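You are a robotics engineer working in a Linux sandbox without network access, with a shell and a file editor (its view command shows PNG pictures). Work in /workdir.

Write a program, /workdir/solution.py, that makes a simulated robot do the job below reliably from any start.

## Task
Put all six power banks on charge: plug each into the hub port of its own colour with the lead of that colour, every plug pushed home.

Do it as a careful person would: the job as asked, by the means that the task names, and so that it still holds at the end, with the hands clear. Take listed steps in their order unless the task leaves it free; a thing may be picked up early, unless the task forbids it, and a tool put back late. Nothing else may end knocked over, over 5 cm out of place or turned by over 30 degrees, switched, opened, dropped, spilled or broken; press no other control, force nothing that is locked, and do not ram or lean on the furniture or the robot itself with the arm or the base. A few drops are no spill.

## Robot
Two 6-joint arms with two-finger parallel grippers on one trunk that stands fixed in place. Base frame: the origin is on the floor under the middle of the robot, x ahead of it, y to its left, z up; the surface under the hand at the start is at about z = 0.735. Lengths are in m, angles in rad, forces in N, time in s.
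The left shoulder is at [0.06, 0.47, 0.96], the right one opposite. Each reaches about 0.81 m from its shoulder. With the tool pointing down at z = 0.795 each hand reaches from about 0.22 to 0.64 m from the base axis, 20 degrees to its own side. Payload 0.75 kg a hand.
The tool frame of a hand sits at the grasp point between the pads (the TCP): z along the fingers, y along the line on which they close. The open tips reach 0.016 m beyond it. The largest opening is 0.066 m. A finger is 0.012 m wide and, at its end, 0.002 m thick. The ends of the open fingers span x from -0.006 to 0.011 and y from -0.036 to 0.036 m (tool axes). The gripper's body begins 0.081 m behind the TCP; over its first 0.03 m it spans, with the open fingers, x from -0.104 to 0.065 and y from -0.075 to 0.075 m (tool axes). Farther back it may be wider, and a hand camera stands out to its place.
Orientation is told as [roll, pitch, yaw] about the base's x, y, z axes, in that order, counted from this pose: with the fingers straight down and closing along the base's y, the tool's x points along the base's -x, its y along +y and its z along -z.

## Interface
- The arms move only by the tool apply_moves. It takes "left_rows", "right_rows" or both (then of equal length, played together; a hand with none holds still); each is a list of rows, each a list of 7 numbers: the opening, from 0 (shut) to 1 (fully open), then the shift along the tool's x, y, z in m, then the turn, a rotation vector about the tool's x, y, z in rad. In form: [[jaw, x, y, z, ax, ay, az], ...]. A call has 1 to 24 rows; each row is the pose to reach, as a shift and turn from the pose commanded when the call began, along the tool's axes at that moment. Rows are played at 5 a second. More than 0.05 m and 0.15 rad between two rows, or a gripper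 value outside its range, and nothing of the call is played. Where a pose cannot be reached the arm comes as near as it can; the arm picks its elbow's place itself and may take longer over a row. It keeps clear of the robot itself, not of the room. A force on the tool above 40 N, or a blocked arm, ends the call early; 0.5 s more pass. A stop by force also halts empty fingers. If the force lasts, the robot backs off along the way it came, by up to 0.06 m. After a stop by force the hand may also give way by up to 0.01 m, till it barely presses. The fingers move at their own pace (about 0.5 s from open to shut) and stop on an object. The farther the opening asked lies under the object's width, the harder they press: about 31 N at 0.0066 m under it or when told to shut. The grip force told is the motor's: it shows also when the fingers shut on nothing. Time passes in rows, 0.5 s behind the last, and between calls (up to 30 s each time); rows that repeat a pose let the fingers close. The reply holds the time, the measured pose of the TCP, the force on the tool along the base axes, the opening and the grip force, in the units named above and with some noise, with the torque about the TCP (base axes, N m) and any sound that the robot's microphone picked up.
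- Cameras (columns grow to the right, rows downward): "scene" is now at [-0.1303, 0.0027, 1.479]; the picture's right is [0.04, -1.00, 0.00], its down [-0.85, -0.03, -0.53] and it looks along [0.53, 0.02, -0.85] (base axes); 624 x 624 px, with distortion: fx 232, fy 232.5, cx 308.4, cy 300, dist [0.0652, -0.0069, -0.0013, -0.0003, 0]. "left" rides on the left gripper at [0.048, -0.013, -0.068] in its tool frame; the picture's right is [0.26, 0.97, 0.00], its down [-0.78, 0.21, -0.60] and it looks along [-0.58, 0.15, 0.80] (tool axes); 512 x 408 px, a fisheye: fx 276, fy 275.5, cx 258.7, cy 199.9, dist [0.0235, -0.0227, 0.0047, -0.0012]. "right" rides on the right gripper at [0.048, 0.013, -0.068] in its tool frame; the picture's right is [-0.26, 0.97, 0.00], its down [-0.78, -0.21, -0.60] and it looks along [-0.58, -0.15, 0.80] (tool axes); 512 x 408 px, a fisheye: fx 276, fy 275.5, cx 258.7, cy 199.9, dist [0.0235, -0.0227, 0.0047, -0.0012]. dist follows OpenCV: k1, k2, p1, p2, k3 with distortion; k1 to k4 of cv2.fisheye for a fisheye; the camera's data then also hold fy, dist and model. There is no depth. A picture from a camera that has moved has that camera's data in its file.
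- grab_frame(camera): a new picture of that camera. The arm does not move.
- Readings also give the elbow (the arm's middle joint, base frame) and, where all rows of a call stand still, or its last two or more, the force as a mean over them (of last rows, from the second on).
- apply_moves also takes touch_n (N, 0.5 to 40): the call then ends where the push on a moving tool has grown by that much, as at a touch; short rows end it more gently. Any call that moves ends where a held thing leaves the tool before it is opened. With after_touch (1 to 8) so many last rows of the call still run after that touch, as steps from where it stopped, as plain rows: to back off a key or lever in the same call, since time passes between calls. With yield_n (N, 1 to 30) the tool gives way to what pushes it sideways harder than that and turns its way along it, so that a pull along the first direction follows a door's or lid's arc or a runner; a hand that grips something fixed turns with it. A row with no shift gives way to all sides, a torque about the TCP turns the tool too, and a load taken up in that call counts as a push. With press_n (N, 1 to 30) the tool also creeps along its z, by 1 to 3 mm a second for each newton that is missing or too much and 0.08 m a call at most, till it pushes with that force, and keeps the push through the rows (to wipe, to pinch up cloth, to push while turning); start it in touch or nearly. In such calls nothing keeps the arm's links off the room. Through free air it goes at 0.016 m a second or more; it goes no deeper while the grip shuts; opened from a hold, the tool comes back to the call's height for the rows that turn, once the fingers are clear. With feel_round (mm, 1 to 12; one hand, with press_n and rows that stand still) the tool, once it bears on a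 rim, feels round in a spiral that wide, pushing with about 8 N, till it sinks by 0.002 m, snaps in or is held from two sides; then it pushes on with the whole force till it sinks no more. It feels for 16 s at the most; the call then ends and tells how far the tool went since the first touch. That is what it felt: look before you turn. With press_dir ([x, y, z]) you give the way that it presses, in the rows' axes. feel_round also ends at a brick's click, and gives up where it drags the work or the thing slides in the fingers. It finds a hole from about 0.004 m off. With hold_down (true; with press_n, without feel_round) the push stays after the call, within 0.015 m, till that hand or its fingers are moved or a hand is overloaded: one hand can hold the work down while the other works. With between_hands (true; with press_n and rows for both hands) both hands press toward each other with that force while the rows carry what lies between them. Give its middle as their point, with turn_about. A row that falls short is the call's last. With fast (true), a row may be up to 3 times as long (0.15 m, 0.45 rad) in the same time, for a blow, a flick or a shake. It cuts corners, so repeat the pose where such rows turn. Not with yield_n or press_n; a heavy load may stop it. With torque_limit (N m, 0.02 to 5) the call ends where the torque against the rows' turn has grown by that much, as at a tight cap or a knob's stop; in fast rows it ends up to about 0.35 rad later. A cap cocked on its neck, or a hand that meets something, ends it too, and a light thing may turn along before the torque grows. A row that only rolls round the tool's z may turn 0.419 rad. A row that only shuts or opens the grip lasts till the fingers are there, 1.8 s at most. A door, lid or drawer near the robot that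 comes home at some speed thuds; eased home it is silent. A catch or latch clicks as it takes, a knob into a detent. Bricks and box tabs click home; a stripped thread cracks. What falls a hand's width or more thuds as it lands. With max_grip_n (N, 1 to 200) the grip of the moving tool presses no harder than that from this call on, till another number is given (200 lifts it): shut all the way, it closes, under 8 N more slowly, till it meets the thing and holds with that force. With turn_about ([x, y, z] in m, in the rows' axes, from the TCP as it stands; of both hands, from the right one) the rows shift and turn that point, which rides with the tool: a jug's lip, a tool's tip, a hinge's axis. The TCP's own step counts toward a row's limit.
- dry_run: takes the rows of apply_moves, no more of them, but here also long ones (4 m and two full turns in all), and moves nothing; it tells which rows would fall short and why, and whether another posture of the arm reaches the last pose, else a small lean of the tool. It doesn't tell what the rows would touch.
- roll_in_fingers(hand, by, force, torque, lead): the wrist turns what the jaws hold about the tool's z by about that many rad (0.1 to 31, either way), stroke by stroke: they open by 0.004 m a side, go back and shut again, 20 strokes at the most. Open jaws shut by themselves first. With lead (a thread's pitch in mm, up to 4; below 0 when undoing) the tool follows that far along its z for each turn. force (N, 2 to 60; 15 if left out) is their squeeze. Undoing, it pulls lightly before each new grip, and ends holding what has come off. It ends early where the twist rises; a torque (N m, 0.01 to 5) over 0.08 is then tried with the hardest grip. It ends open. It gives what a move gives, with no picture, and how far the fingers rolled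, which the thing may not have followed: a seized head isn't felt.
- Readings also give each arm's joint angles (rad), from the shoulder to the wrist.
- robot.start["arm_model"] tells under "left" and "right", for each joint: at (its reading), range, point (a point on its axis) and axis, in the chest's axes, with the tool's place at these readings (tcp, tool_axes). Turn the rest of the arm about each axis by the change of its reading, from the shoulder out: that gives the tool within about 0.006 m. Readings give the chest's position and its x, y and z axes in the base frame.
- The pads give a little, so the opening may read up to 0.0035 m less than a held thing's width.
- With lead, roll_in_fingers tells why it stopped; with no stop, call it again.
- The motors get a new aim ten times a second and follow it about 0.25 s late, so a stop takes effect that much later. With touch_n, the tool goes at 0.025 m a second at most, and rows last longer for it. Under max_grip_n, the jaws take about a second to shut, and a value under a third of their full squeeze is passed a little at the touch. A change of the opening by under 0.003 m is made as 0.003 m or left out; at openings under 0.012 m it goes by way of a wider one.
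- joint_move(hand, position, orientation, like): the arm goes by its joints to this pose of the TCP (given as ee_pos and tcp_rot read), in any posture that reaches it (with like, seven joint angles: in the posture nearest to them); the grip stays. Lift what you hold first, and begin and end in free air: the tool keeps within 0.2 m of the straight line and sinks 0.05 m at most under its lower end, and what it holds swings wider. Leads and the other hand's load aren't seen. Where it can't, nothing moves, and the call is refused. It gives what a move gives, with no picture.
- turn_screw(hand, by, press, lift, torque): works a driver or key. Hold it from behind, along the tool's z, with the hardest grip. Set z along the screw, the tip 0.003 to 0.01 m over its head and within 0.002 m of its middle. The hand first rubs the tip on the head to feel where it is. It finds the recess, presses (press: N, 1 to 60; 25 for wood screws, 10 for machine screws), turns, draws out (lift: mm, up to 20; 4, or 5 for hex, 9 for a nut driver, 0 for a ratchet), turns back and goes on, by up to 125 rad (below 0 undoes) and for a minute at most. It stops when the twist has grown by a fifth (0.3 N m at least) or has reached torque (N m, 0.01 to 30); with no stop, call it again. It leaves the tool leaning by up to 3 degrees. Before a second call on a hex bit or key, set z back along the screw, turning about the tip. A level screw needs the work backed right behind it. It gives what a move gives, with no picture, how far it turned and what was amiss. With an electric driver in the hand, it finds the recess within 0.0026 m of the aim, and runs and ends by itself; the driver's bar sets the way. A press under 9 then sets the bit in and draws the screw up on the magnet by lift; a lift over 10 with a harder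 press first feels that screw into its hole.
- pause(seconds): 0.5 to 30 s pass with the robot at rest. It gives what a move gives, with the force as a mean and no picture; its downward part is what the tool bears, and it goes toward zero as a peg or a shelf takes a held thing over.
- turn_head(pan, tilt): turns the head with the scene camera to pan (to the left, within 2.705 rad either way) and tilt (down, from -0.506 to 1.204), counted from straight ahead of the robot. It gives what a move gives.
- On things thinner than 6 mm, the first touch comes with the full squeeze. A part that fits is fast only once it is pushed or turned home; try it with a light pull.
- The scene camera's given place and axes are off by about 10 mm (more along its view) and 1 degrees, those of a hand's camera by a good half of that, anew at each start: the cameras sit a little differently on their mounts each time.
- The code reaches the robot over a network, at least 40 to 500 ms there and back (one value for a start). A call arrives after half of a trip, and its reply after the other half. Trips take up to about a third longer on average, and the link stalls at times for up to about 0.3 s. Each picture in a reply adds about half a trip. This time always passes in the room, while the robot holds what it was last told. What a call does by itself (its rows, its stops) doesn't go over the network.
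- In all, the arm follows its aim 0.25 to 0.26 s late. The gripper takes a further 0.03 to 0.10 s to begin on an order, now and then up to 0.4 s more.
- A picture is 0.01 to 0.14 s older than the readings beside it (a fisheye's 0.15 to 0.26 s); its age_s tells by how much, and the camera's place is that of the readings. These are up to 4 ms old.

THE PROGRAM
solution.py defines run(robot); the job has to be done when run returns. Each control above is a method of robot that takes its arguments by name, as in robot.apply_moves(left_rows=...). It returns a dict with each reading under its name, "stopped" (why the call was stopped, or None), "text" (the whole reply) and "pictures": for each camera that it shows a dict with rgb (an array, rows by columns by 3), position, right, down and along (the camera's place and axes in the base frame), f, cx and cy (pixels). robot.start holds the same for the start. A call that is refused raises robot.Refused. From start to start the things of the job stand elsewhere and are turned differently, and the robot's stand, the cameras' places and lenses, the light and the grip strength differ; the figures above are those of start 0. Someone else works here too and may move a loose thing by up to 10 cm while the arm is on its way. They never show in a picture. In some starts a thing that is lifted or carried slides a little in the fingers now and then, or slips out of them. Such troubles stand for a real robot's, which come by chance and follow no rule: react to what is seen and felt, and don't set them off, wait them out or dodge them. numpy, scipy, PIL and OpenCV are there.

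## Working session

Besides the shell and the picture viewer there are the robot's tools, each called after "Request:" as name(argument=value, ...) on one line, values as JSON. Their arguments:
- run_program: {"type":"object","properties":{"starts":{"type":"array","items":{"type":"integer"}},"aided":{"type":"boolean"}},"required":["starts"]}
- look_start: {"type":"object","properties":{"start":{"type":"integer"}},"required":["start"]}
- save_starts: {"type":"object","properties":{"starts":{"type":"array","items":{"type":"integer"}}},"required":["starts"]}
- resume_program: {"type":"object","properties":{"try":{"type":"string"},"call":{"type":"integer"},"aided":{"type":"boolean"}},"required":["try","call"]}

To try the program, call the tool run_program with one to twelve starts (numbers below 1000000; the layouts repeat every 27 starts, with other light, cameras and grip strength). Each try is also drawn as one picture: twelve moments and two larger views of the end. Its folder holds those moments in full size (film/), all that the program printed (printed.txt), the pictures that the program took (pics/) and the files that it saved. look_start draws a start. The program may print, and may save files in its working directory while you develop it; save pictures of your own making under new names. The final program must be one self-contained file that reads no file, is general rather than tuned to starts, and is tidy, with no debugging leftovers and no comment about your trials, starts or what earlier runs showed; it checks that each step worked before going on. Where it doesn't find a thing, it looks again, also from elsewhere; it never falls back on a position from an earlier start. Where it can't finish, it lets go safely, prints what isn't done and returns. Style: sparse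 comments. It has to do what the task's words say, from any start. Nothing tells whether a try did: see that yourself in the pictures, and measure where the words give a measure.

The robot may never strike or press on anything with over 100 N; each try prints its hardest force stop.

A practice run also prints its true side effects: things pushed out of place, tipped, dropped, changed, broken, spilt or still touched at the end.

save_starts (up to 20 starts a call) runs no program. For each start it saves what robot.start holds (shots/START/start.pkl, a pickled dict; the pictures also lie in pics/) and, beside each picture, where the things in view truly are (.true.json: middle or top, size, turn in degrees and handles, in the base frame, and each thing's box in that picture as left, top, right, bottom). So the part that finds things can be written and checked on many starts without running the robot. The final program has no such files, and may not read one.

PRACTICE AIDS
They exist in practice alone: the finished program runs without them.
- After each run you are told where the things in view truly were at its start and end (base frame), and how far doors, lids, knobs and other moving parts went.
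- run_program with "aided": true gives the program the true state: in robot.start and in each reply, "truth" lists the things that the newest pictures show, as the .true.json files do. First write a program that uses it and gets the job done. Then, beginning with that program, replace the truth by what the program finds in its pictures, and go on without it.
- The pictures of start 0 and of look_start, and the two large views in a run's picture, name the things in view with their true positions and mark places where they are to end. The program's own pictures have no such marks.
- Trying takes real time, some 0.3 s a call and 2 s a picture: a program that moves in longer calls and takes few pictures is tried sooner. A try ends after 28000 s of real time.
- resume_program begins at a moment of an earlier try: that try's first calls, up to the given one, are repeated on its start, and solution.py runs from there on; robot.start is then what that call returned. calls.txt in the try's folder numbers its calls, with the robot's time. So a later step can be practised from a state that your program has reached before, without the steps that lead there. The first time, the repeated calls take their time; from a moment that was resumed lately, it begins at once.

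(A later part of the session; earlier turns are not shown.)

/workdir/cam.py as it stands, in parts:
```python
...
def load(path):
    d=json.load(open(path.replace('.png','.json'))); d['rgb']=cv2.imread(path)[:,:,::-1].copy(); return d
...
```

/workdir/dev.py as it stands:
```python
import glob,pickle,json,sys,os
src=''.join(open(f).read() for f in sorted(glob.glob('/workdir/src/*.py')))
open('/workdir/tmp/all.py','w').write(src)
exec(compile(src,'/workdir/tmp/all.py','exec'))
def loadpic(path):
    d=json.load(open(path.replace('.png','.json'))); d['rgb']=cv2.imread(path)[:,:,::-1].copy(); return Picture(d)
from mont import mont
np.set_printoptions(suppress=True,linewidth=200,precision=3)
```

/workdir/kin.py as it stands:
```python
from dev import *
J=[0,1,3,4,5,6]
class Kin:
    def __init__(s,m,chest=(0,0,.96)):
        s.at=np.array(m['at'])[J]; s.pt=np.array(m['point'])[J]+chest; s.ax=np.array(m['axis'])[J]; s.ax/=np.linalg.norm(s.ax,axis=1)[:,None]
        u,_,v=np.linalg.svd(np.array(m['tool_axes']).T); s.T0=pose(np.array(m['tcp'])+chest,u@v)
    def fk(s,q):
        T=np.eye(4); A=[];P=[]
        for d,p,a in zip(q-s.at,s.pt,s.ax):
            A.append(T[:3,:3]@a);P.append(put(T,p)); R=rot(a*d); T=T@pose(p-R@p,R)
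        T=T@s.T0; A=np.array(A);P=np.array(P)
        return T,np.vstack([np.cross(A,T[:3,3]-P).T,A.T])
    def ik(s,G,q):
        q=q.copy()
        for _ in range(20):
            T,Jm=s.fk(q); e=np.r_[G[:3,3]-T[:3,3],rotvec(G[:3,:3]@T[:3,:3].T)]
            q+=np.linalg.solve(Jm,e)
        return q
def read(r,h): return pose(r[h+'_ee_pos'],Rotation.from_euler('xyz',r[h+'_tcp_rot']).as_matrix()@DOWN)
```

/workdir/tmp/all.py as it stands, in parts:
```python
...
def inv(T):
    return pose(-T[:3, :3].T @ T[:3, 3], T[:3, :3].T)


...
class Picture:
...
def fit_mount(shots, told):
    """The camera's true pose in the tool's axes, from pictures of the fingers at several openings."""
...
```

View /workdir/tmp/a.png

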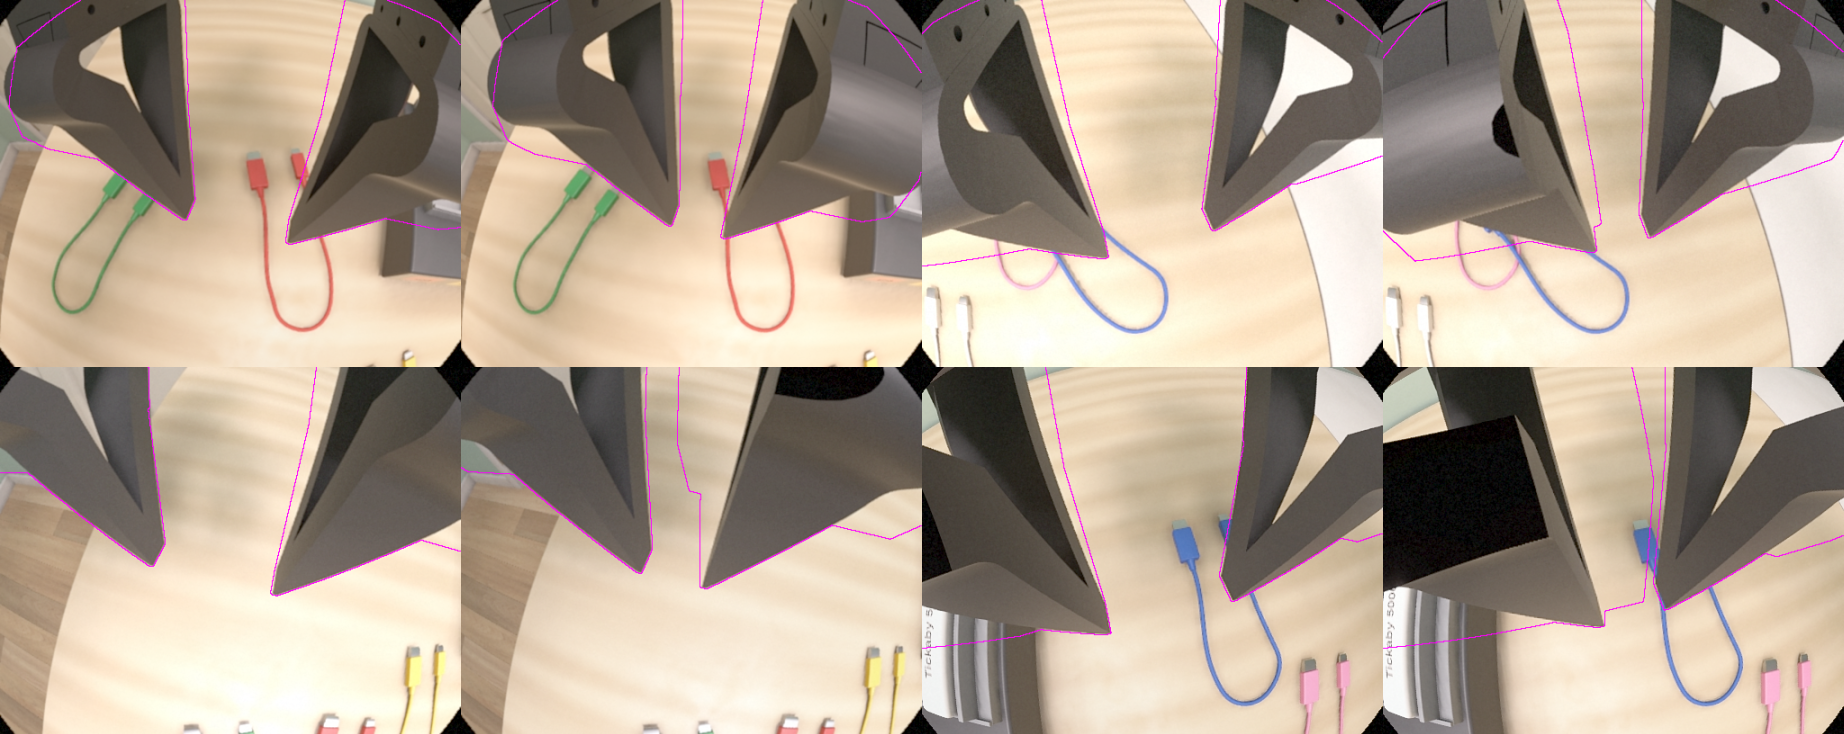

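```bash
cd /workdir; ls src; python3 -c "
from kin import *
m,S,L=pickle.load(open('runs/009_start0/cal.pkl','rb'));h='left'
V=[(Picture(l[2]),l[3][h+'_width']) for l in L if l[0]=='fing' and l[1]==h]
l=[l for l in L if l[0]=='fing' and l[1]==h][0]; M0=inv(read(l[3],h))@V[0][0].told
f=fit_mount([V[0],V[1]],M0)
print(np.round(f.left,1)); print(f.good.astype(int)); print(f.x)
"
```

```text
a_base.py
b_fit.py
b_hand.py
c_station.py
[ 0.3  0.2  0.6  0.5  0.7  0.9  0.9  1.3  1.2  1.4  1.7  1.6  1.8 -1.3 -1.3 -1.2 -1.2 -1.2 -1.2 -1.1 -1.  -1.1 -1.1 -1.  -0.5  0.1  0.1 -0.  -0.  -0.1 -0.1  0.   0.1 -0.3  0.   0.2  0.1  0.2  0.1
  0.   0.1 -0.   0.1  0.1 -0.1  0.  -0.   0.   0.  -0.1 -0.  -0.1 -0.1  0.2 -0.1  0.  -0.  -0.3 -0.3 -0.5 -0.5 -0.4 -0.8 -0.7 -1.1 -1.1 -1.3 -1.3 -1.5 -1.7 -1.9 -1.9 -2.1 -2.2 -2.  -2.1 -2.1 -2.1
  0.4  0.2  0.2 -1.5  1.1  0.3  0.1 -0.1 -0.1  0.  -0.1 -0.1 -0.  -0.1 -0.2 -0.  -0.2 -0.1 -0.1 -0.2 -0.  -0.7 -1.5 -1.5 -1.5 -1.5 -1.5 -0.1 -0.  -0.   0.1  0.1 -0.1  0.   0.  -0.3 -0.  -0.2 -0.3
 -0.2 -0.5 -0.2 -0.6 -0.4 -0.6 -0.5 -0.8 -0.6 -0.8 -0.7 -1.  -0.8 -0.9 -0.   0.   0.1  0.1  0.   0.2  0.1  0.1 -0.   0.   0.  -0.1 -0.   0.  -0.   0.1 -0.2 -0.1 -0.1 -0.1 -0.  -0.  -0.1 -0.1 -0.
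 -0.1 -0.1 -0.1 -0.3 -0.4 -0.7 -1.2 -1.3 -1.7 -1.7 -1.8 -0.5 -1.8  0.8 -1.9 -1.9  0.8 -2.  -2.  -2.  -1.4  0.6 -2.2 -2.2 -2.2 -2.3 -2.4 -1.5  0.1  0.2  0.3  0.3  0.1 -0.2 -0.1  0.1  0.3  0.2  0.
  0.2  0.1  0.   0.2  0.2  0.  -0.1 -0.  -0.1 -0.1 -0.   0.  -0.1  0.1  0.2  0.1  0.2]
[1 1 1 1 1 0 0 0 0 0 0 0 0 0 0 0 0 0 0 0 0 0 0 0 0 1 1 1 1 1 1 1 1 0 1 1 1 1 1 1 1 1 1 1 1 1 1 1 1 1 1 1 1 1 1 1 1 1 1 1 1 1 0 1 0 0 0 0 0 0 0 0 0 0 0 0 0 0 1 1 1 0 0 1 1 1 1 1 1 1 1 1 1 1 1 1 1 1 1
 0 0 0 0 0 0 1 1 1 1 1 1 1 1 1 1 1 1 1 1 1 1 1 1 1 0 1 0 1 0 0 0 1 1 1 1 1 1 1 1 1 1 1 1 1 1 1 0 1 1 1 1 1 1 1 1 1 1 1 1 1 1 1 0 0 0 0 0 1 0 1 0 0 0 0 0 0 0 0 0 0 0 0 0 0 1 1 1 1 1 1 1 1 1 1 1 1 1 1
 1 1 1 1 1 1 1 1 1 1 1 1 1 1]
[-0.003 -0.002  0.     0.007 -0.008 -0.004 -0.111]
```

```bash
cd /workdir; ls; cat src/a_base.py src/b_fit.py
```

```text
ba0.py
ba1.py
cam.py
colstat.py
dev.py
fing0.py
fing1.py
kin.py
lib0.py
mont.py
pics
runs
shots
solution.py
src
start0
t_st.py
tmp
"""Puts six power banks on charge: each lead's wide plug into the hub, its narrow plug into the bank."""
import cv2
import numpy as np
from scipy.ndimage import gaussian_filter1d, map_coordinates
from scipy.spatial.transform import Rotation

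MM = 0.001
DEG = np.pi / 180
TABLE = 0.735
COLOURS = ("red", "yellow", "green", "blue", "pink", "white")
WHITE = 5
DOWN = np.diag([-1.0, 1.0, -1.0])
EX, EY, EZ = np.eye(3)


# ---------------------------------------------------------------- geometry

def pose(p=(0, 0, 0), R=None):
    T = np.eye(4)
    T[:3, 3] = p
    if R is not None:
        T[:3, :3] = R
    return T


def rot(v):
    return cv2.Rodrigues(np.array(v, float))[0]


def rotvec(R):
    return Rotation.from_matrix(R[:3, :3]).as_rotvec()


def inv(T):
    return pose(-T[:3, :3].T @ T[:3, 3], T[:3, :3].T)


def put(T, X):
    return np.asarray(X, float) @ T[:3, :3].T + T[:3, 3]


def twist(x):
    return pose(x[:3], rot(x[3:6]))


def untwist(T):
    return np.r_[T[:3, 3], rotvec(T)]


def flat(x, y, z, yaw):
    return pose((x, y, z), rot((0, 0, yaw)))


def heading(T):
    return np.arctan2(T[1, 0], T[0, 0])


def wrap(a):
    return (a + np.pi) % (2 * np.pi) - np.pi


def norm(v):
    return float(np.linalg.norm(v))


def ramp(v, lo, hi):
    return np.clip((v - lo) / (hi - lo), 0, 1)


# ---------------------------------------------------------------- pictures

class Picture:
    def __init__(self, data):
        self.rgb = np.asarray(data["rgb"]).astype(np.float32)
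        self.h, self.w = self.rgb.shape[:2]
        self.f = np.array([data["f"], data.get("fy", data["f"])])
        self.c = np.array([data["cx"], data["cy"]])
        self.k = np.r_[np.asarray(data.get("dist", ()), float), np.zeros(5)][:5]
        self.fisheye = data.get("model") == "fisheye"
        u, _, v = np.linalg.svd(np.array([data["right"], data["down"], data["along"]], float).T)
        self.told = pose(data["position"], u @ v)
        self.cam = self.told
        self.hidden = np.zeros((self.h, self.w), bool)
        self._maps = None

    def project(self, X):
        """Pixels of points given in the camera's axes."""
        k = self.k
        if self.fisheye:
            r = np.hypot(X[..., 0], X[..., 1]) + 1e-12
            t = np.arctan2(r, X[..., 2])
            s = np.minimum(t * t, 2.0)
            xy = X[..., :2] * (t * (1 + s * (k[0] + s * (k[1] + s * (k[2] + s * k[3])))) / r)[..., None]
        else:
            z = np.maximum(X[..., 2], 1e-3)
            a, b = X[..., 0] / z, X[..., 1] / z
            s = np.minimum(a * a + b * b, 5.0)
            g = 1 + s * (k[0] + s * (k[1] + s * k[4]))
            xy = np.stack([a * g + 2 * k[2] * a * b + k[3] * (s + 2 * a * a),
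                           b * g + k[2] * (s + 2 * b * b) + 2 * k[3] * a * b], -1)
        return xy * self.f + self.c

    def pixels(self, X):
        return self.project(put(inv(self.cam), X))

    def inside(self, uv, margin=2):
        ok = (uv > margin).all(-1) & (uv[..., 0] < self.w - 1 - margin) & (uv[..., 1] < self.h - 1 - margin)
        if self.fisheye:
            ok &= np.linalg.norm(uv - self.c, axis=-1) < 0.555 * self.w - margin
        return ok

    def lookup(self, image, uv):
        u = np.clip(np.rint(uv[..., 0]).astype(int), 0, self.w - 1)
        v = np.clip(np.rint(uv[..., 1]).astype(int), 0, self.h - 1)
        return image[..., v, u]

    def sees(self, uv, margin=2):
        return self.inside(uv, margin) & ~self.lookup(self.hidden, uv)

    @property
    def maps(self):
        """How much each pixel looks like each colour, judged against the table's wood."""
        if self._maps is None:
            rgb = cv2.GaussianBlur(self.rgb, (0, 0), 0.7)
            log = np.log(rgb + 8)
            a, b = log[..., 0] - log[..., 1], log[..., 2] - log[..., 1]
            wood = (a > 0.02) & (a < 0.3) & (b < -0.08) & (b > -0.4) & (rgb[..., 1] > 110)
            if wood.sum() > 200:
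                wood &= rgb[..., 1] >= np.percentile(rgb[..., 1][wood], 40)
                a0, b0, blue = np.median(a[wood]), np.median(b[wood]), np.median(rgb[..., 2][wood])
            else:
                a0, b0, blue = 0.14, -0.21, 150.0
            a, b = a - a0, b - b0
            hue, strength = np.degrees(np.arctan2(b, a)), np.hypot(a, b)
            lit = ramp(rgb.max(-1), 35, 55)
            maps = [ramp(abs((hue - mid + 180) % 360 - 180), half + 8, half) * ramp(strength, lo, 1.6 * lo) * lit
                    for mid, half, lo in ((3, 14, 0.3), (-90, 20, 0.28), (-155, 20, 0.25), (123, 17, 0.36), (48, 18, 0.2))]
            maps.append(ramp(b, -0.45 * b0, -0.75 * b0) * ramp(strength, 0.5, 0.4) * ramp(a, 0.08, 0.02)
                        * ramp(rgb[..., 2], 0.7 * blue, 0.95 * blue))
            self._maps = np.array(maps, np.float32)
        return self._maps

    def from_above(self, image, xs, ys, z):
        """The image as it falls on a level plane; rows follow x and columns y."""
        X, Y = np.meshgrid(xs, ys, indexing="ij")
        uv = self.pixels(np.stack([X, Y, np.full_like(X, z)], -1)).astype(np.float32)
        return cv2.remap(image, uv[..., 0], uv[..., 1], cv2.INTER_LINEAR), self.sees(uv)


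# ---------------------------------------------------------------- fitting models to pictures

class Edges:
    """Points on a model's edges: place, way along, way out, and the colour mix that drops outward (zero: any)."""

    def __init__(self):
        self.rows = []

    def add(self, a, b, count, out, tint=(0, 0, 0), group=0, part=0):
        a, b = np.asarray(a, float), np.asarray(b, float)
        along = (b - a) / norm(b - a)
        for t in (np.arange(count) + 0.5) / count:
            self.rows.append(np.r_[a + t * (b - a), along, out, tint, group, part])

    def array(self):
        return np.array(self.rows).reshape(-1, 14)


def find_edges(pic, uv, normal, tint, reach):
    s = np.arange(-reach - 2, reach + 2.01, 0.5)
    q = (uv[:, None] + s[None, :, None] * normal[:, None]).astype(np.float32)
    slope = -2 * gaussian_filter1d(cv2.remap(pic.rgb, q[..., 0], q[..., 1], cv2.INTER_CUBIC), 1.3, axis=1, order=1, mode="nearest")
    f = np.where(tint.any(1)[:, None], (slope * tint[:, None]).sum(-1), np.linalg.norm(slope, axis=-1) / 1.5)
    a, b, c = f[:, 3:-5], f[:, 4:-4], f[:, 5:-3]
    rank = np.where((b >= a) & (b > c), np.maximum(b, 0) ** 0.7 * np.exp(-0.6 * (s[4:-4] / reach) ** 2), 0)
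    i, k = np.arange(len(uv)), rank.argmax(1)
    a, b, c = a[i, k], b[i, k], c[i, k]
    found = rank[i, k] > 0
    return s[k + 4] + found * 0.25 * (a - c) / np.minimum(a - 2 * b + c, -1e-6), found * ramp(b, 2.0, 8.0)


class Fit:
    """Moves a model from the pose X, by a twist about `pivot` with the spread `sigma`, till its edges lie on the pictures'.

    views: (picture, camera pose, function giving the visible edges for the model's pose in the camera).
    slack: (part, direction, spread) for parts that may shift by themselves.  Each group of edges may grow a little.
    """

    def __init__(self, views, X, pivot, sigma, reaches, start=None, slack=(), groups=0, grow=0.3):
        n = 6 + len(slack)
        sigma = np.r_[sigma, [s[2] for s in slack], [grow] * groups]
        x = np.zeros(len(sigma))
        if start is not None:
            x[:6] = untwist(inv(pivot) @ start @ inv(X) @ pivot)
        placed = lambda x: pivot @ twist(x) @ inv(pivot) @ X
        self.cov, self.share, self.count = np.diag(sigma ** 2), 0.0, 0
        self.good, self.used = np.zeros(0, bool), np.zeros((0, 14))
        for reach in reaches:
            J, r, w, used = [], [], [], []
            for pic, cam, edges_of in views:
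                M = inv(cam) @ placed(x)
                E = edges_of(M)
                ways = np.array([np.outer(E[:, 13] == part, way) for part, way, _ in slack]).reshape(len(slack), len(E), 3)
                P = put(M, E[:, :3] + np.tensordot(x[6:n], ways, 1))
                seen = pic.sees(pic.project(P), 3)
                if not seen.any():
                    continue
                E, P, ways = E[seen], P[seen], ways[:, seen]
                uv = pic.project(P)
                D = np.stack([(pic.project(P + 1e-5 * e) - uv) / 1e-5 for e in np.eye(3)], -1)
                t = np.einsum("nij,nj->ni", D, E[:, 3:6] @ M[:3, :3].T)
                normal = t[:, ::-1] * (1, -1) / np.linalg.norm(t, axis=1, keepdims=True)
                g = np.einsum("ni,nij->nj", normal, D)
                side = np.where((g * (E[:, 6:9] @ M[:3, :3].T)).sum(1) < 0, -1.0, 1.0)[:, None]
                normal, g = normal * side, g * side
                grown = E[:, 12:13] == np.arange(1, groups + 1)
                shift, weight = find_edges(pic, uv + normal * (grown @ x[n:])[:, None], normal, E[:, 9:12], reach)
                F = inv(cam) @ pivot
                arm = P - put(F, x[:3])
                J.append(np.hstack([g @ F[:3, :3], np.cross(arm, g) @ F[:3, :3], np.einsum("knj,nj->nk", ways, g @ M[:3, :3]), grown]))
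                r.append(shift), w.append(weight), used.append(E)
            if not J:
                break
            J, r, w, self.used = np.vstack(J), np.concatenate(r), np.concatenate(w), np.vstack(used)
            step, scale = np.zeros(len(x)), max(0.3 * reach, 0.4)
            for k in range(8):
                W = w / (1 + ((r - J @ step) / (scale * (1 + 3 * 0.4 ** k))) ** 2) ** 2 / (1.5 * scale) ** 2
                H = J.T @ (W[:, None] * J) + np.diag(sigma ** -2.0)
                step = np.linalg.solve(H, J.T @ (W * r) - x / sigma ** 2)
            x = x + step
            self.left = r - J @ step
            self.good = (abs(self.left) < 0.8) & (w > 0.3)
            self.cov, self.count, self.share = np.linalg.inv(H), int(self.good.sum()), float(self.good.mean())
        self.x, self.pose, self.spread = x, placed(x), np.sqrt(np.diag(self.cov))
        self.slack = x[6:n]


def twists(x):
    T = np.tile(np.eye(4), (len(x), 1, 1))
    T[:, :3, :3], T[:, :3, 3] = Rotation.from_rotvec(x[:, 3:]).as_matrix(), x[:, :3]
    return T


def search(score, X, pivot, sigma, stages, tries=1200):
    """The pose near X that scores best: a seeded random search that narrows in stages."""
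    rng = np.random.default_rng(1)
    x = rng.normal(size=(4 * tries, 6)) * sigma
    x[0] = 0
    for k, stage in enumerate(stages):
        T = pivot @ twists(x) @ (inv(pivot) @ X)
        value = score(T, stage) - 0.002 * ((x / sigma) ** 2).sum(1)
        top = np.argsort(-value)[:tries // 20]
        best = T[top[0]], value[top[0]]
        elite = x[top]
        jitter = (elite[rng.integers(len(top), size=tries)] - elite[rng.integers(len(top), size=tries)]) * rng.uniform(0, 0.7, (tries, 1))
        x = elite[(len(top) * rng.random(tries) ** 2).astype(int)] + jitter + rng.normal(size=(tries, 6)) * sigma * 0.2 * 0.7 ** k
        x[:len(top)] = elite
    return best


def put_all(T, X):
    return np.einsum("kij,nj->kni", T[:, :3, :3], X, optimize=True) + T[:, None, :3, 3]
```

```bash
cd /workdir; cat src/b_hand.py src/c_station.py; cat dev.py kin.py lib0.py t_st.py
```

```text
# ---------------------------------------------------------------- the fingers as their own camera sees them

TIP = 0.016


def finger_corner(width, side, which, z):
    """A point at height z on a long edge of a finger, in the tool's axes."""
    u = (TIP - z) / 0.046
    x = -4.95 - 7.1 * u if which in ("front", "front out") else 4.95 + 9.3 * u
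    out = 1.64 + 20.1 * u if which in ("front out", "back out") else 0
    return np.array([x * MM, side * (width / 2 + out * MM), z])


def finger_edges(width, M):
    E, dark = Edges(), (-0.33, -0.33, -0.33)
    for side in (1, -1):
        at = lambda which, z: finger_corner(width, side, which, z)
        if side * inv(M)[1, 3] < width / 2 - 0.003:
            E.add(at("front", 0.014), at("front", -0.035), 25, -EX, dark, 1)
            E.add(at("front", TIP) + 0.0015 * EX, at("back", TIP) - 0.0015 * EX, 8, EZ, dark, 1)
        E.add(at("back out", 0.014), at("back out", -0.022), 20, (1, side, 0), dark, 1)
    return E.array()


def finger_shadow(pic, mount, width, grow):
    """The pixels that the fingers cover."""
    mask = np.zeros((pic.h, pic.w), np.uint8)
    for side in (1, -1):
        ring = lambda z: np.array([finger_corner(width, side, w, z) for w in ("front", "back", "back out", "front out")])
        hump = lambda x, z: [(x, side * (width / 2 + t), z) for t in (0, 0.025)]
        for corners in (np.r_[ring(TIP), ring(-0.032)],
                        np.array(hump(-0.013, -0.03) + hump(0.014, -0.028) + hump(0.021, -0.034) + hump(0.025, -0.042)
                                 + hump(0.024, -0.05) + hump(0.016, -0.06) + hump(-0.018, -0.064))):
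            t = np.linspace(0, 1, 9)[:, None, None, None]
            P = put(inv(mount), (corners[:, None] * t + corners[None] * (1 - t)).reshape(-1, 3))
            uv = pic.project(P[P[:, 2] > 0.002])
            for piece in (uv,):
                cv2.fillConvexPoly(mask, cv2.convexHull(np.rint(piece * 8).astype(np.int32)), 1, shift=3)
    return cv2.dilate(mask, cv2.getStructuringElement(cv2.MORPH_ELLIPSE, (2 * grow + 1,) * 2)) > 0


def fit_mount(shots, told):
    """The camera's true pose in the tool's axes, from pictures of the fingers at several openings."""
    probes = []
    for pic, width in shots:
        dark = ramp(pic.rgb.max(-1), 110, 80).astype(np.float32)
        within, beside = [], []
        for side in (1, -1):
            for z in (0.014, 0.01, 0.005, 0, -0.008, -0.016, -0.024):
                f, b, c = (finger_corner(width, side, w, z) for w in ("front", "back", "back out"))
                within += [f + 0.001 * EX, b, 0.9 * c + 0.1 * b]
                beside += [f - (0.002, side * 0.002, 0), c + (0.002, side * 0.003, 0)]
            beside += [(x, side * width / 2, 0.0205) for x in (-0.005, 0, 0.005)]
        probes.append((pic, {k: cv2.GaussianBlur(dark, (0, 0), k) for k in (8, 4, 2)}, np.array(within), np.array(beside)))

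    def score(T, k):
        return sum(pic.lookup(dark[k], pic.project(put_all(T, a))).mean(1) - pic.lookup(dark[k], pic.project(put_all(T, b))).mean(1)
                   for pic, dark, a, b in probes)

    sigma = np.r_[[0.009] * 3, [0.011] * 3]
    rough, _ = search(score, inv(told), pose(), sigma, (8, 8, 4, 4, 2, 2), 600)
    views = [(pic, pose(), lambda M, w=width: finger_edges(w, M)) for pic, width in shots]
    return Fit(views, inv(told), pose(), sigma, (8, 5, 3, 2, 1.5), start=rough, groups=1, grow=0.2)


# ---------------------------------------------------------------- the station
# Its frame: on the table under the middle of the hub's front, x into the hub, y to the left.

PORT_Y = 0.154 - 0.056 * np.arange(6)
PORT_Z = 0.027
BANK_Y = PORT_Y - 0.028
BANK_X, BANK_Z, BANK_TOP = 0.050, 0.074, 0.086


def station_from_afar(pic):
    """The station's pose to about a centimetre, from the row of coloured banks and patches."""
    cell = 0.003
    xs, ys = np.arange(0.1, 1.0, cell), np.arange(-0.6, 0.6, cell)
    maps = pic.maps[:WHITE]
    layers = []
    for z, spots in ((BANK_TOP, [(x, y, k) for k in range(WHITE) for x in (0.055, 0.075, 0.1, 0.125, 0.14) for y in BANK_Y[k:k + 1]]),
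                     (PORT_Z, [(0, PORT_Y[k] + d, k) for k in range(WHITE) for d in (-0.011, 0.011)])):
        layers.append(([cv2.GaussianBlur(pic.from_above(m, xs, ys, TABLE + z)[0], (0, 0), 1.2) for m in maps], spots))
    pad, best = 75, (0, None)
    for yaw in np.arange(-40, 40.1, 1.5) * DEG:
        score = np.zeros((WHITE, len(xs) - 2 * pad, len(ys) - 2 * pad), np.float32)
        for images, spots in layers:
            for x, y, k in spots:
                i, j = np.rint(rot((0, 0, yaw))[:2, :2] @ (x, y) / cell).astype(int) + pad
                score[k] += images[k][i:i + score.shape[1], j:j + score.shape[2]] / 7
        total = np.sqrt(score).mean(0)
        i, j = np.unravel_index(total.argmax(), total.shape)
        if total[i, j] > best[0]:
            best = (total[i, j], flat(xs[i + pad], ys[j + pad], TABLE, yaw))
    return best


TINTS = np.array([[1, -0.55, -0.55], [0.4, 0.5, -1.1], [-0.7, 1.1, -0.4], [-0.6, -0.3, 1], [1, -1, 0.2], [0.2, 0.3, 0.5]])
SIZES = dict(pw=0.0164, ph=0.0132, hw=0.0073, hh=0.0033, bw=0.0054, bh=0.0026)


def station_edges(s=SIZES):
    E = Edges()
    for k in range(6):
        for centre, half, counts, cut, sign, group, part in (
                ((0, PORT_Y[k], PORT_Z), (s["pw"], s["ph"]), (9, 7), 0.003, 1, 1, 0),
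                ((0, PORT_Y[k], PORT_Z), (s["hw"], s["hh"]), (5, 2), 0.001, -1, 2 + k, 0),
                ((BANK_X, BANK_Y[k], BANK_Z), (s["bw"], s["bh"]), (4, 2), 0.0008, -1, 8 + k, 1 + k)):
            for out, along, a, b, count in ((EZ, EY, half[1], half[0], counts[0]), (EY, EZ, half[0], half[1], counts[1])):
                for side in (1, -1):
                    mid = centre + side * a * out
                    E.add(mid - (b - cut) * along, mid + (b - cut) * along, count, side * out, sign * TINTS[k], group, part)
    return E.array()


def station_search(pic, S, pivot, sigma):
    """The station's pose in a hand camera's picture, roughly, from its colours."""
    spots, colour, sign = [], [], []
    for k in range(6):
        on = [(0, PORT_Y[k] + y, PORT_Z + z) for y, z in ((-0.012, 0.009), (0.012, 0.009), (-0.012, -0.009), (0.012, -0.009))]
        on += [(BANK_X, BANK_Y[k] + y, BANK_Z + 0.007) for y in (-0.007, 0.007)] + [(x, BANK_Y[k], BANK_TOP) for x in (0.06, 0.138)]
        off = [(0, PORT_Y[k] + y, PORT_Z + z) for y, z in ((-0.023, 0), (0.023, 0), (0, 0.02))]
        off += [(BANK_X - 0.003, BANK_Y[k], BANK_Z - 0.018)]
        spots, colour, sign = spots + on + off, colour + [k] * 12, sign + [1] * 8 + [-0.5] * 4
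    spots, colour, sign = np.array(spots), np.array(colour), np.array(sign)
    maps = {k: np.array([cv2.GaussianBlur(m, (0, 0), k) ** (0.5 if k > 3 else 1) for m in pic.maps]) for k in (9, 5, 2)}

    def score(T, k):
        uv = pic.project(put_all(inv(pic.cam) @ T, spots))
        u, v = np.clip(np.rint(uv[..., 0]).astype(int), 0, pic.w - 1), np.clip(np.rint(uv[..., 1]).astype(int), 0, pic.h - 1)
        value = np.where(pic.sees(uv), maps[k][colour, v, u], 0.3)
        return (value * (sign if k < 9 else sign > 0)).sum(1) / 48

    return search(score, S, pivot, sigma, (9, 9, 5, 5, 5, 2, 2, 2))
import glob,pickle,json,sys,os
src=''.join(open(f).read() for f in sorted(glob.glob('/workdir/src/*.py')))
open('/workdir/tmp/all.py','w').write(src)
exec(compile(src,'/workdir/tmp/all.py','exec'))
def loadpic(path):
    d=json.load(open(path.replace('.png','.json'))); d['rgb']=cv2.imread(path)[:,:,::-1].copy(); return Picture(d)
from mont import mont
np.set_printoptions(suppress=True,linewidth=200,precision=3)
from dev import *
J=[0,1,3,4,5,6]
class Kin:
    def __init__(s,m,chest=(0,0,.96)):
        s.at=np.array(m['at'])[J]; s.pt=np.array(m['point'])[J]+chest; s.ax=np.array(m['axis'])[J]; s.ax/=np.linalg.norm(s.ax,axis=1)[:,None]
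        u,_,v=np.linalg.svd(np.array(m['tool_axes']).T); s.T0=pose(np.array(m['tcp'])+chest,u@v)
    def fk(s,q):
        T=np.eye(4); A=[];P=[]
        for d,p,a in zip(q-s.at,s.pt,s.ax):
            A.append(T[:3,:3]@a);P.append(put(T,p)); R=rot(a*d); T=T@pose(p-R@p,R)
        T=T@s.T0; A=np.array(A);P=np.array(P)
        return T,np.vstack([np.cross(A,T[:3,3]-P).T,A.T])
    def ik(s,G,q):
        q=q.copy()
        for _ in range(20):
            T,Jm=s.fk(q); e=np.r_[G[:3,3]-T[:3,3],rotvec(G[:3,:3]@T[:3,:3].T)]
            q+=np.linalg.solve(Jm,e)
        return q
def read(r,h): return pose(r[h+'_ee_pos'],Rotation.from_euler('xyz',r[h+'_tcp_rot']).as_matrix()@DOWN)
import numpy as np, cv2, pickle, time
from scipy.spatial.transform import Rotation as Rot
R0 = np.diag([-1.0, 1.0, -1.0])
def rpy(r,p,y): return Rot.from_euler('xyz',[r,p,y]).as_matrix() @ R0
class A:
    def __init__(s, robot):
        s.r=robot; s.last=robot.start; s.log=[]
        s.cmd={h:s.pose(h) for h in ('left','right')}
        s.jaw={'left':1.0,'right':1.0}
    def pose(s,h):
        return np.array(s.last[h+'_ee_pos']), rpy(*s.last[h+'_tcp_rot'])
    def rows(s,h,p,R,jaw=None,step=0.04,astep=0.12,hold=0,n=None):
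        p0,R0_=s.cmd[h]
        d=R0_.T@(np.array(p)-p0); w=Rot.from_matrix(R0_.T@R).as_rotvec()
        if n is None: n=int(max(1,np.ceil(np.linalg.norm(d)/step),np.ceil(np.linalg.norm(w)/astep)))
        j=s.jaw[h] if jaw is None else jaw
        return [[j,*(d*min(1,(i+1)/n)),*(w*min(1,(i+1)/n))] for i in range(n+hold)]
    def go(s,h,p,R,jaw=None,step=0.04,astep=0.12,hold=0,**kw):
        rows=s.rows(h,p,R,jaw,step,astep,hold)
        rows=[[float(x) for x in r] for r in rows]
        s.last=s.r.apply_moves(**{h+'_rows':rows},**kw)
        s.cmd[h]=(np.array(p,float),R); s.jaw[h]=rows[-1][0]
        pm,Rm=s.pose(h)
        print(h,'cmd',np.round(p,4),'err mm',np.round((pm-p)*1e3,1),'rot',np.round(np.degrees(Rot.from_matrix(Rm@R.T).as_rotvec()),2),'F',s.last[h+'_ft_force'],'stop',s.last['stopped'],'pics',list(s.last.get('pictures',{})),'t',s.last['time'])
        return s.last
    def pic(s,cam,tag=''):
        r=s.r.grab_frame(camera=cam)
        s.log.append((tag,cam,r,s.last if 'left_ee_pos' not in r else None))
        return r
    def save(s,name='log.pkl'):
        pickle.dump(s.log,open(name,'wb'))
from kin import *
import time
out=[];ims=[]
for r in sorted(glob.glob('runs/009*/cal.pkl')):
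    m,S,L=pickle.load(open(r,'rb'))
    for h in ('left','right'):
        V=[(Picture(l[2]),l[3][h+'_width']) for l in L if l[0]=='fing' and l[1]==h]
        l=[l for l in L if l[0]=='fing' and l[1]==h][0]; M0=inv(read(l[3],h))@V[0][0].told
        t=time.time(); f=fit_mount([V[0],V[1]],M0); M=inv(f.pose)
        print(r,h,np.round((M[:3,3]-M0[:3,3])*1e3,1),np.round(f.spread[:6]*1e3,2),round(f.share,2),round(time.time()-t,1))
        if r[5:16] in('009_start0/','009_start3/'):
          for p,w in V[1:3]:
            im=(255*(p.rgb/255)**.6).astype(np.uint8); sh=finger_shadow(p,M,w,1); im[cv2.morphologyEx(sh.astype(np.uint8),cv2.MORPH_GRADIENT,np.ones((2,2)))>0]=(255,0,255); ims.append(im)
        for l in L:
            if l[0]!='st' or l[1]!=h: continue
            p=Picture(l[2]); T=read(l[3],h); p.cam=T@M; p.hidden=finger_shadow(p,M,l[3][h+'_width'],3)
            sig=np.r_[.025,.025,.01,.06,.06,.07]; piv=pose(T[:3,3])
            X,v=station_search(p,S,piv,sig); E=station_edges()
            f=Fit([(p,p.cam,lambda M:E)],S,piv,sig,(8,5,3,2,1.5),start=X,groups=13,grow=.5,slack=[(1+k,EY,.001) for k in range(6)])
            out.append((r,h,l,M,f.pose,f.share,f.count,v))
        print('   ',[(round(o[7],2),round(o[5],2)) for o in out[-9:]])
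pickle.dump(out,open('tmp/st.pkl','wb')); mont(ims,'tmp/a.png',4,.9)
```

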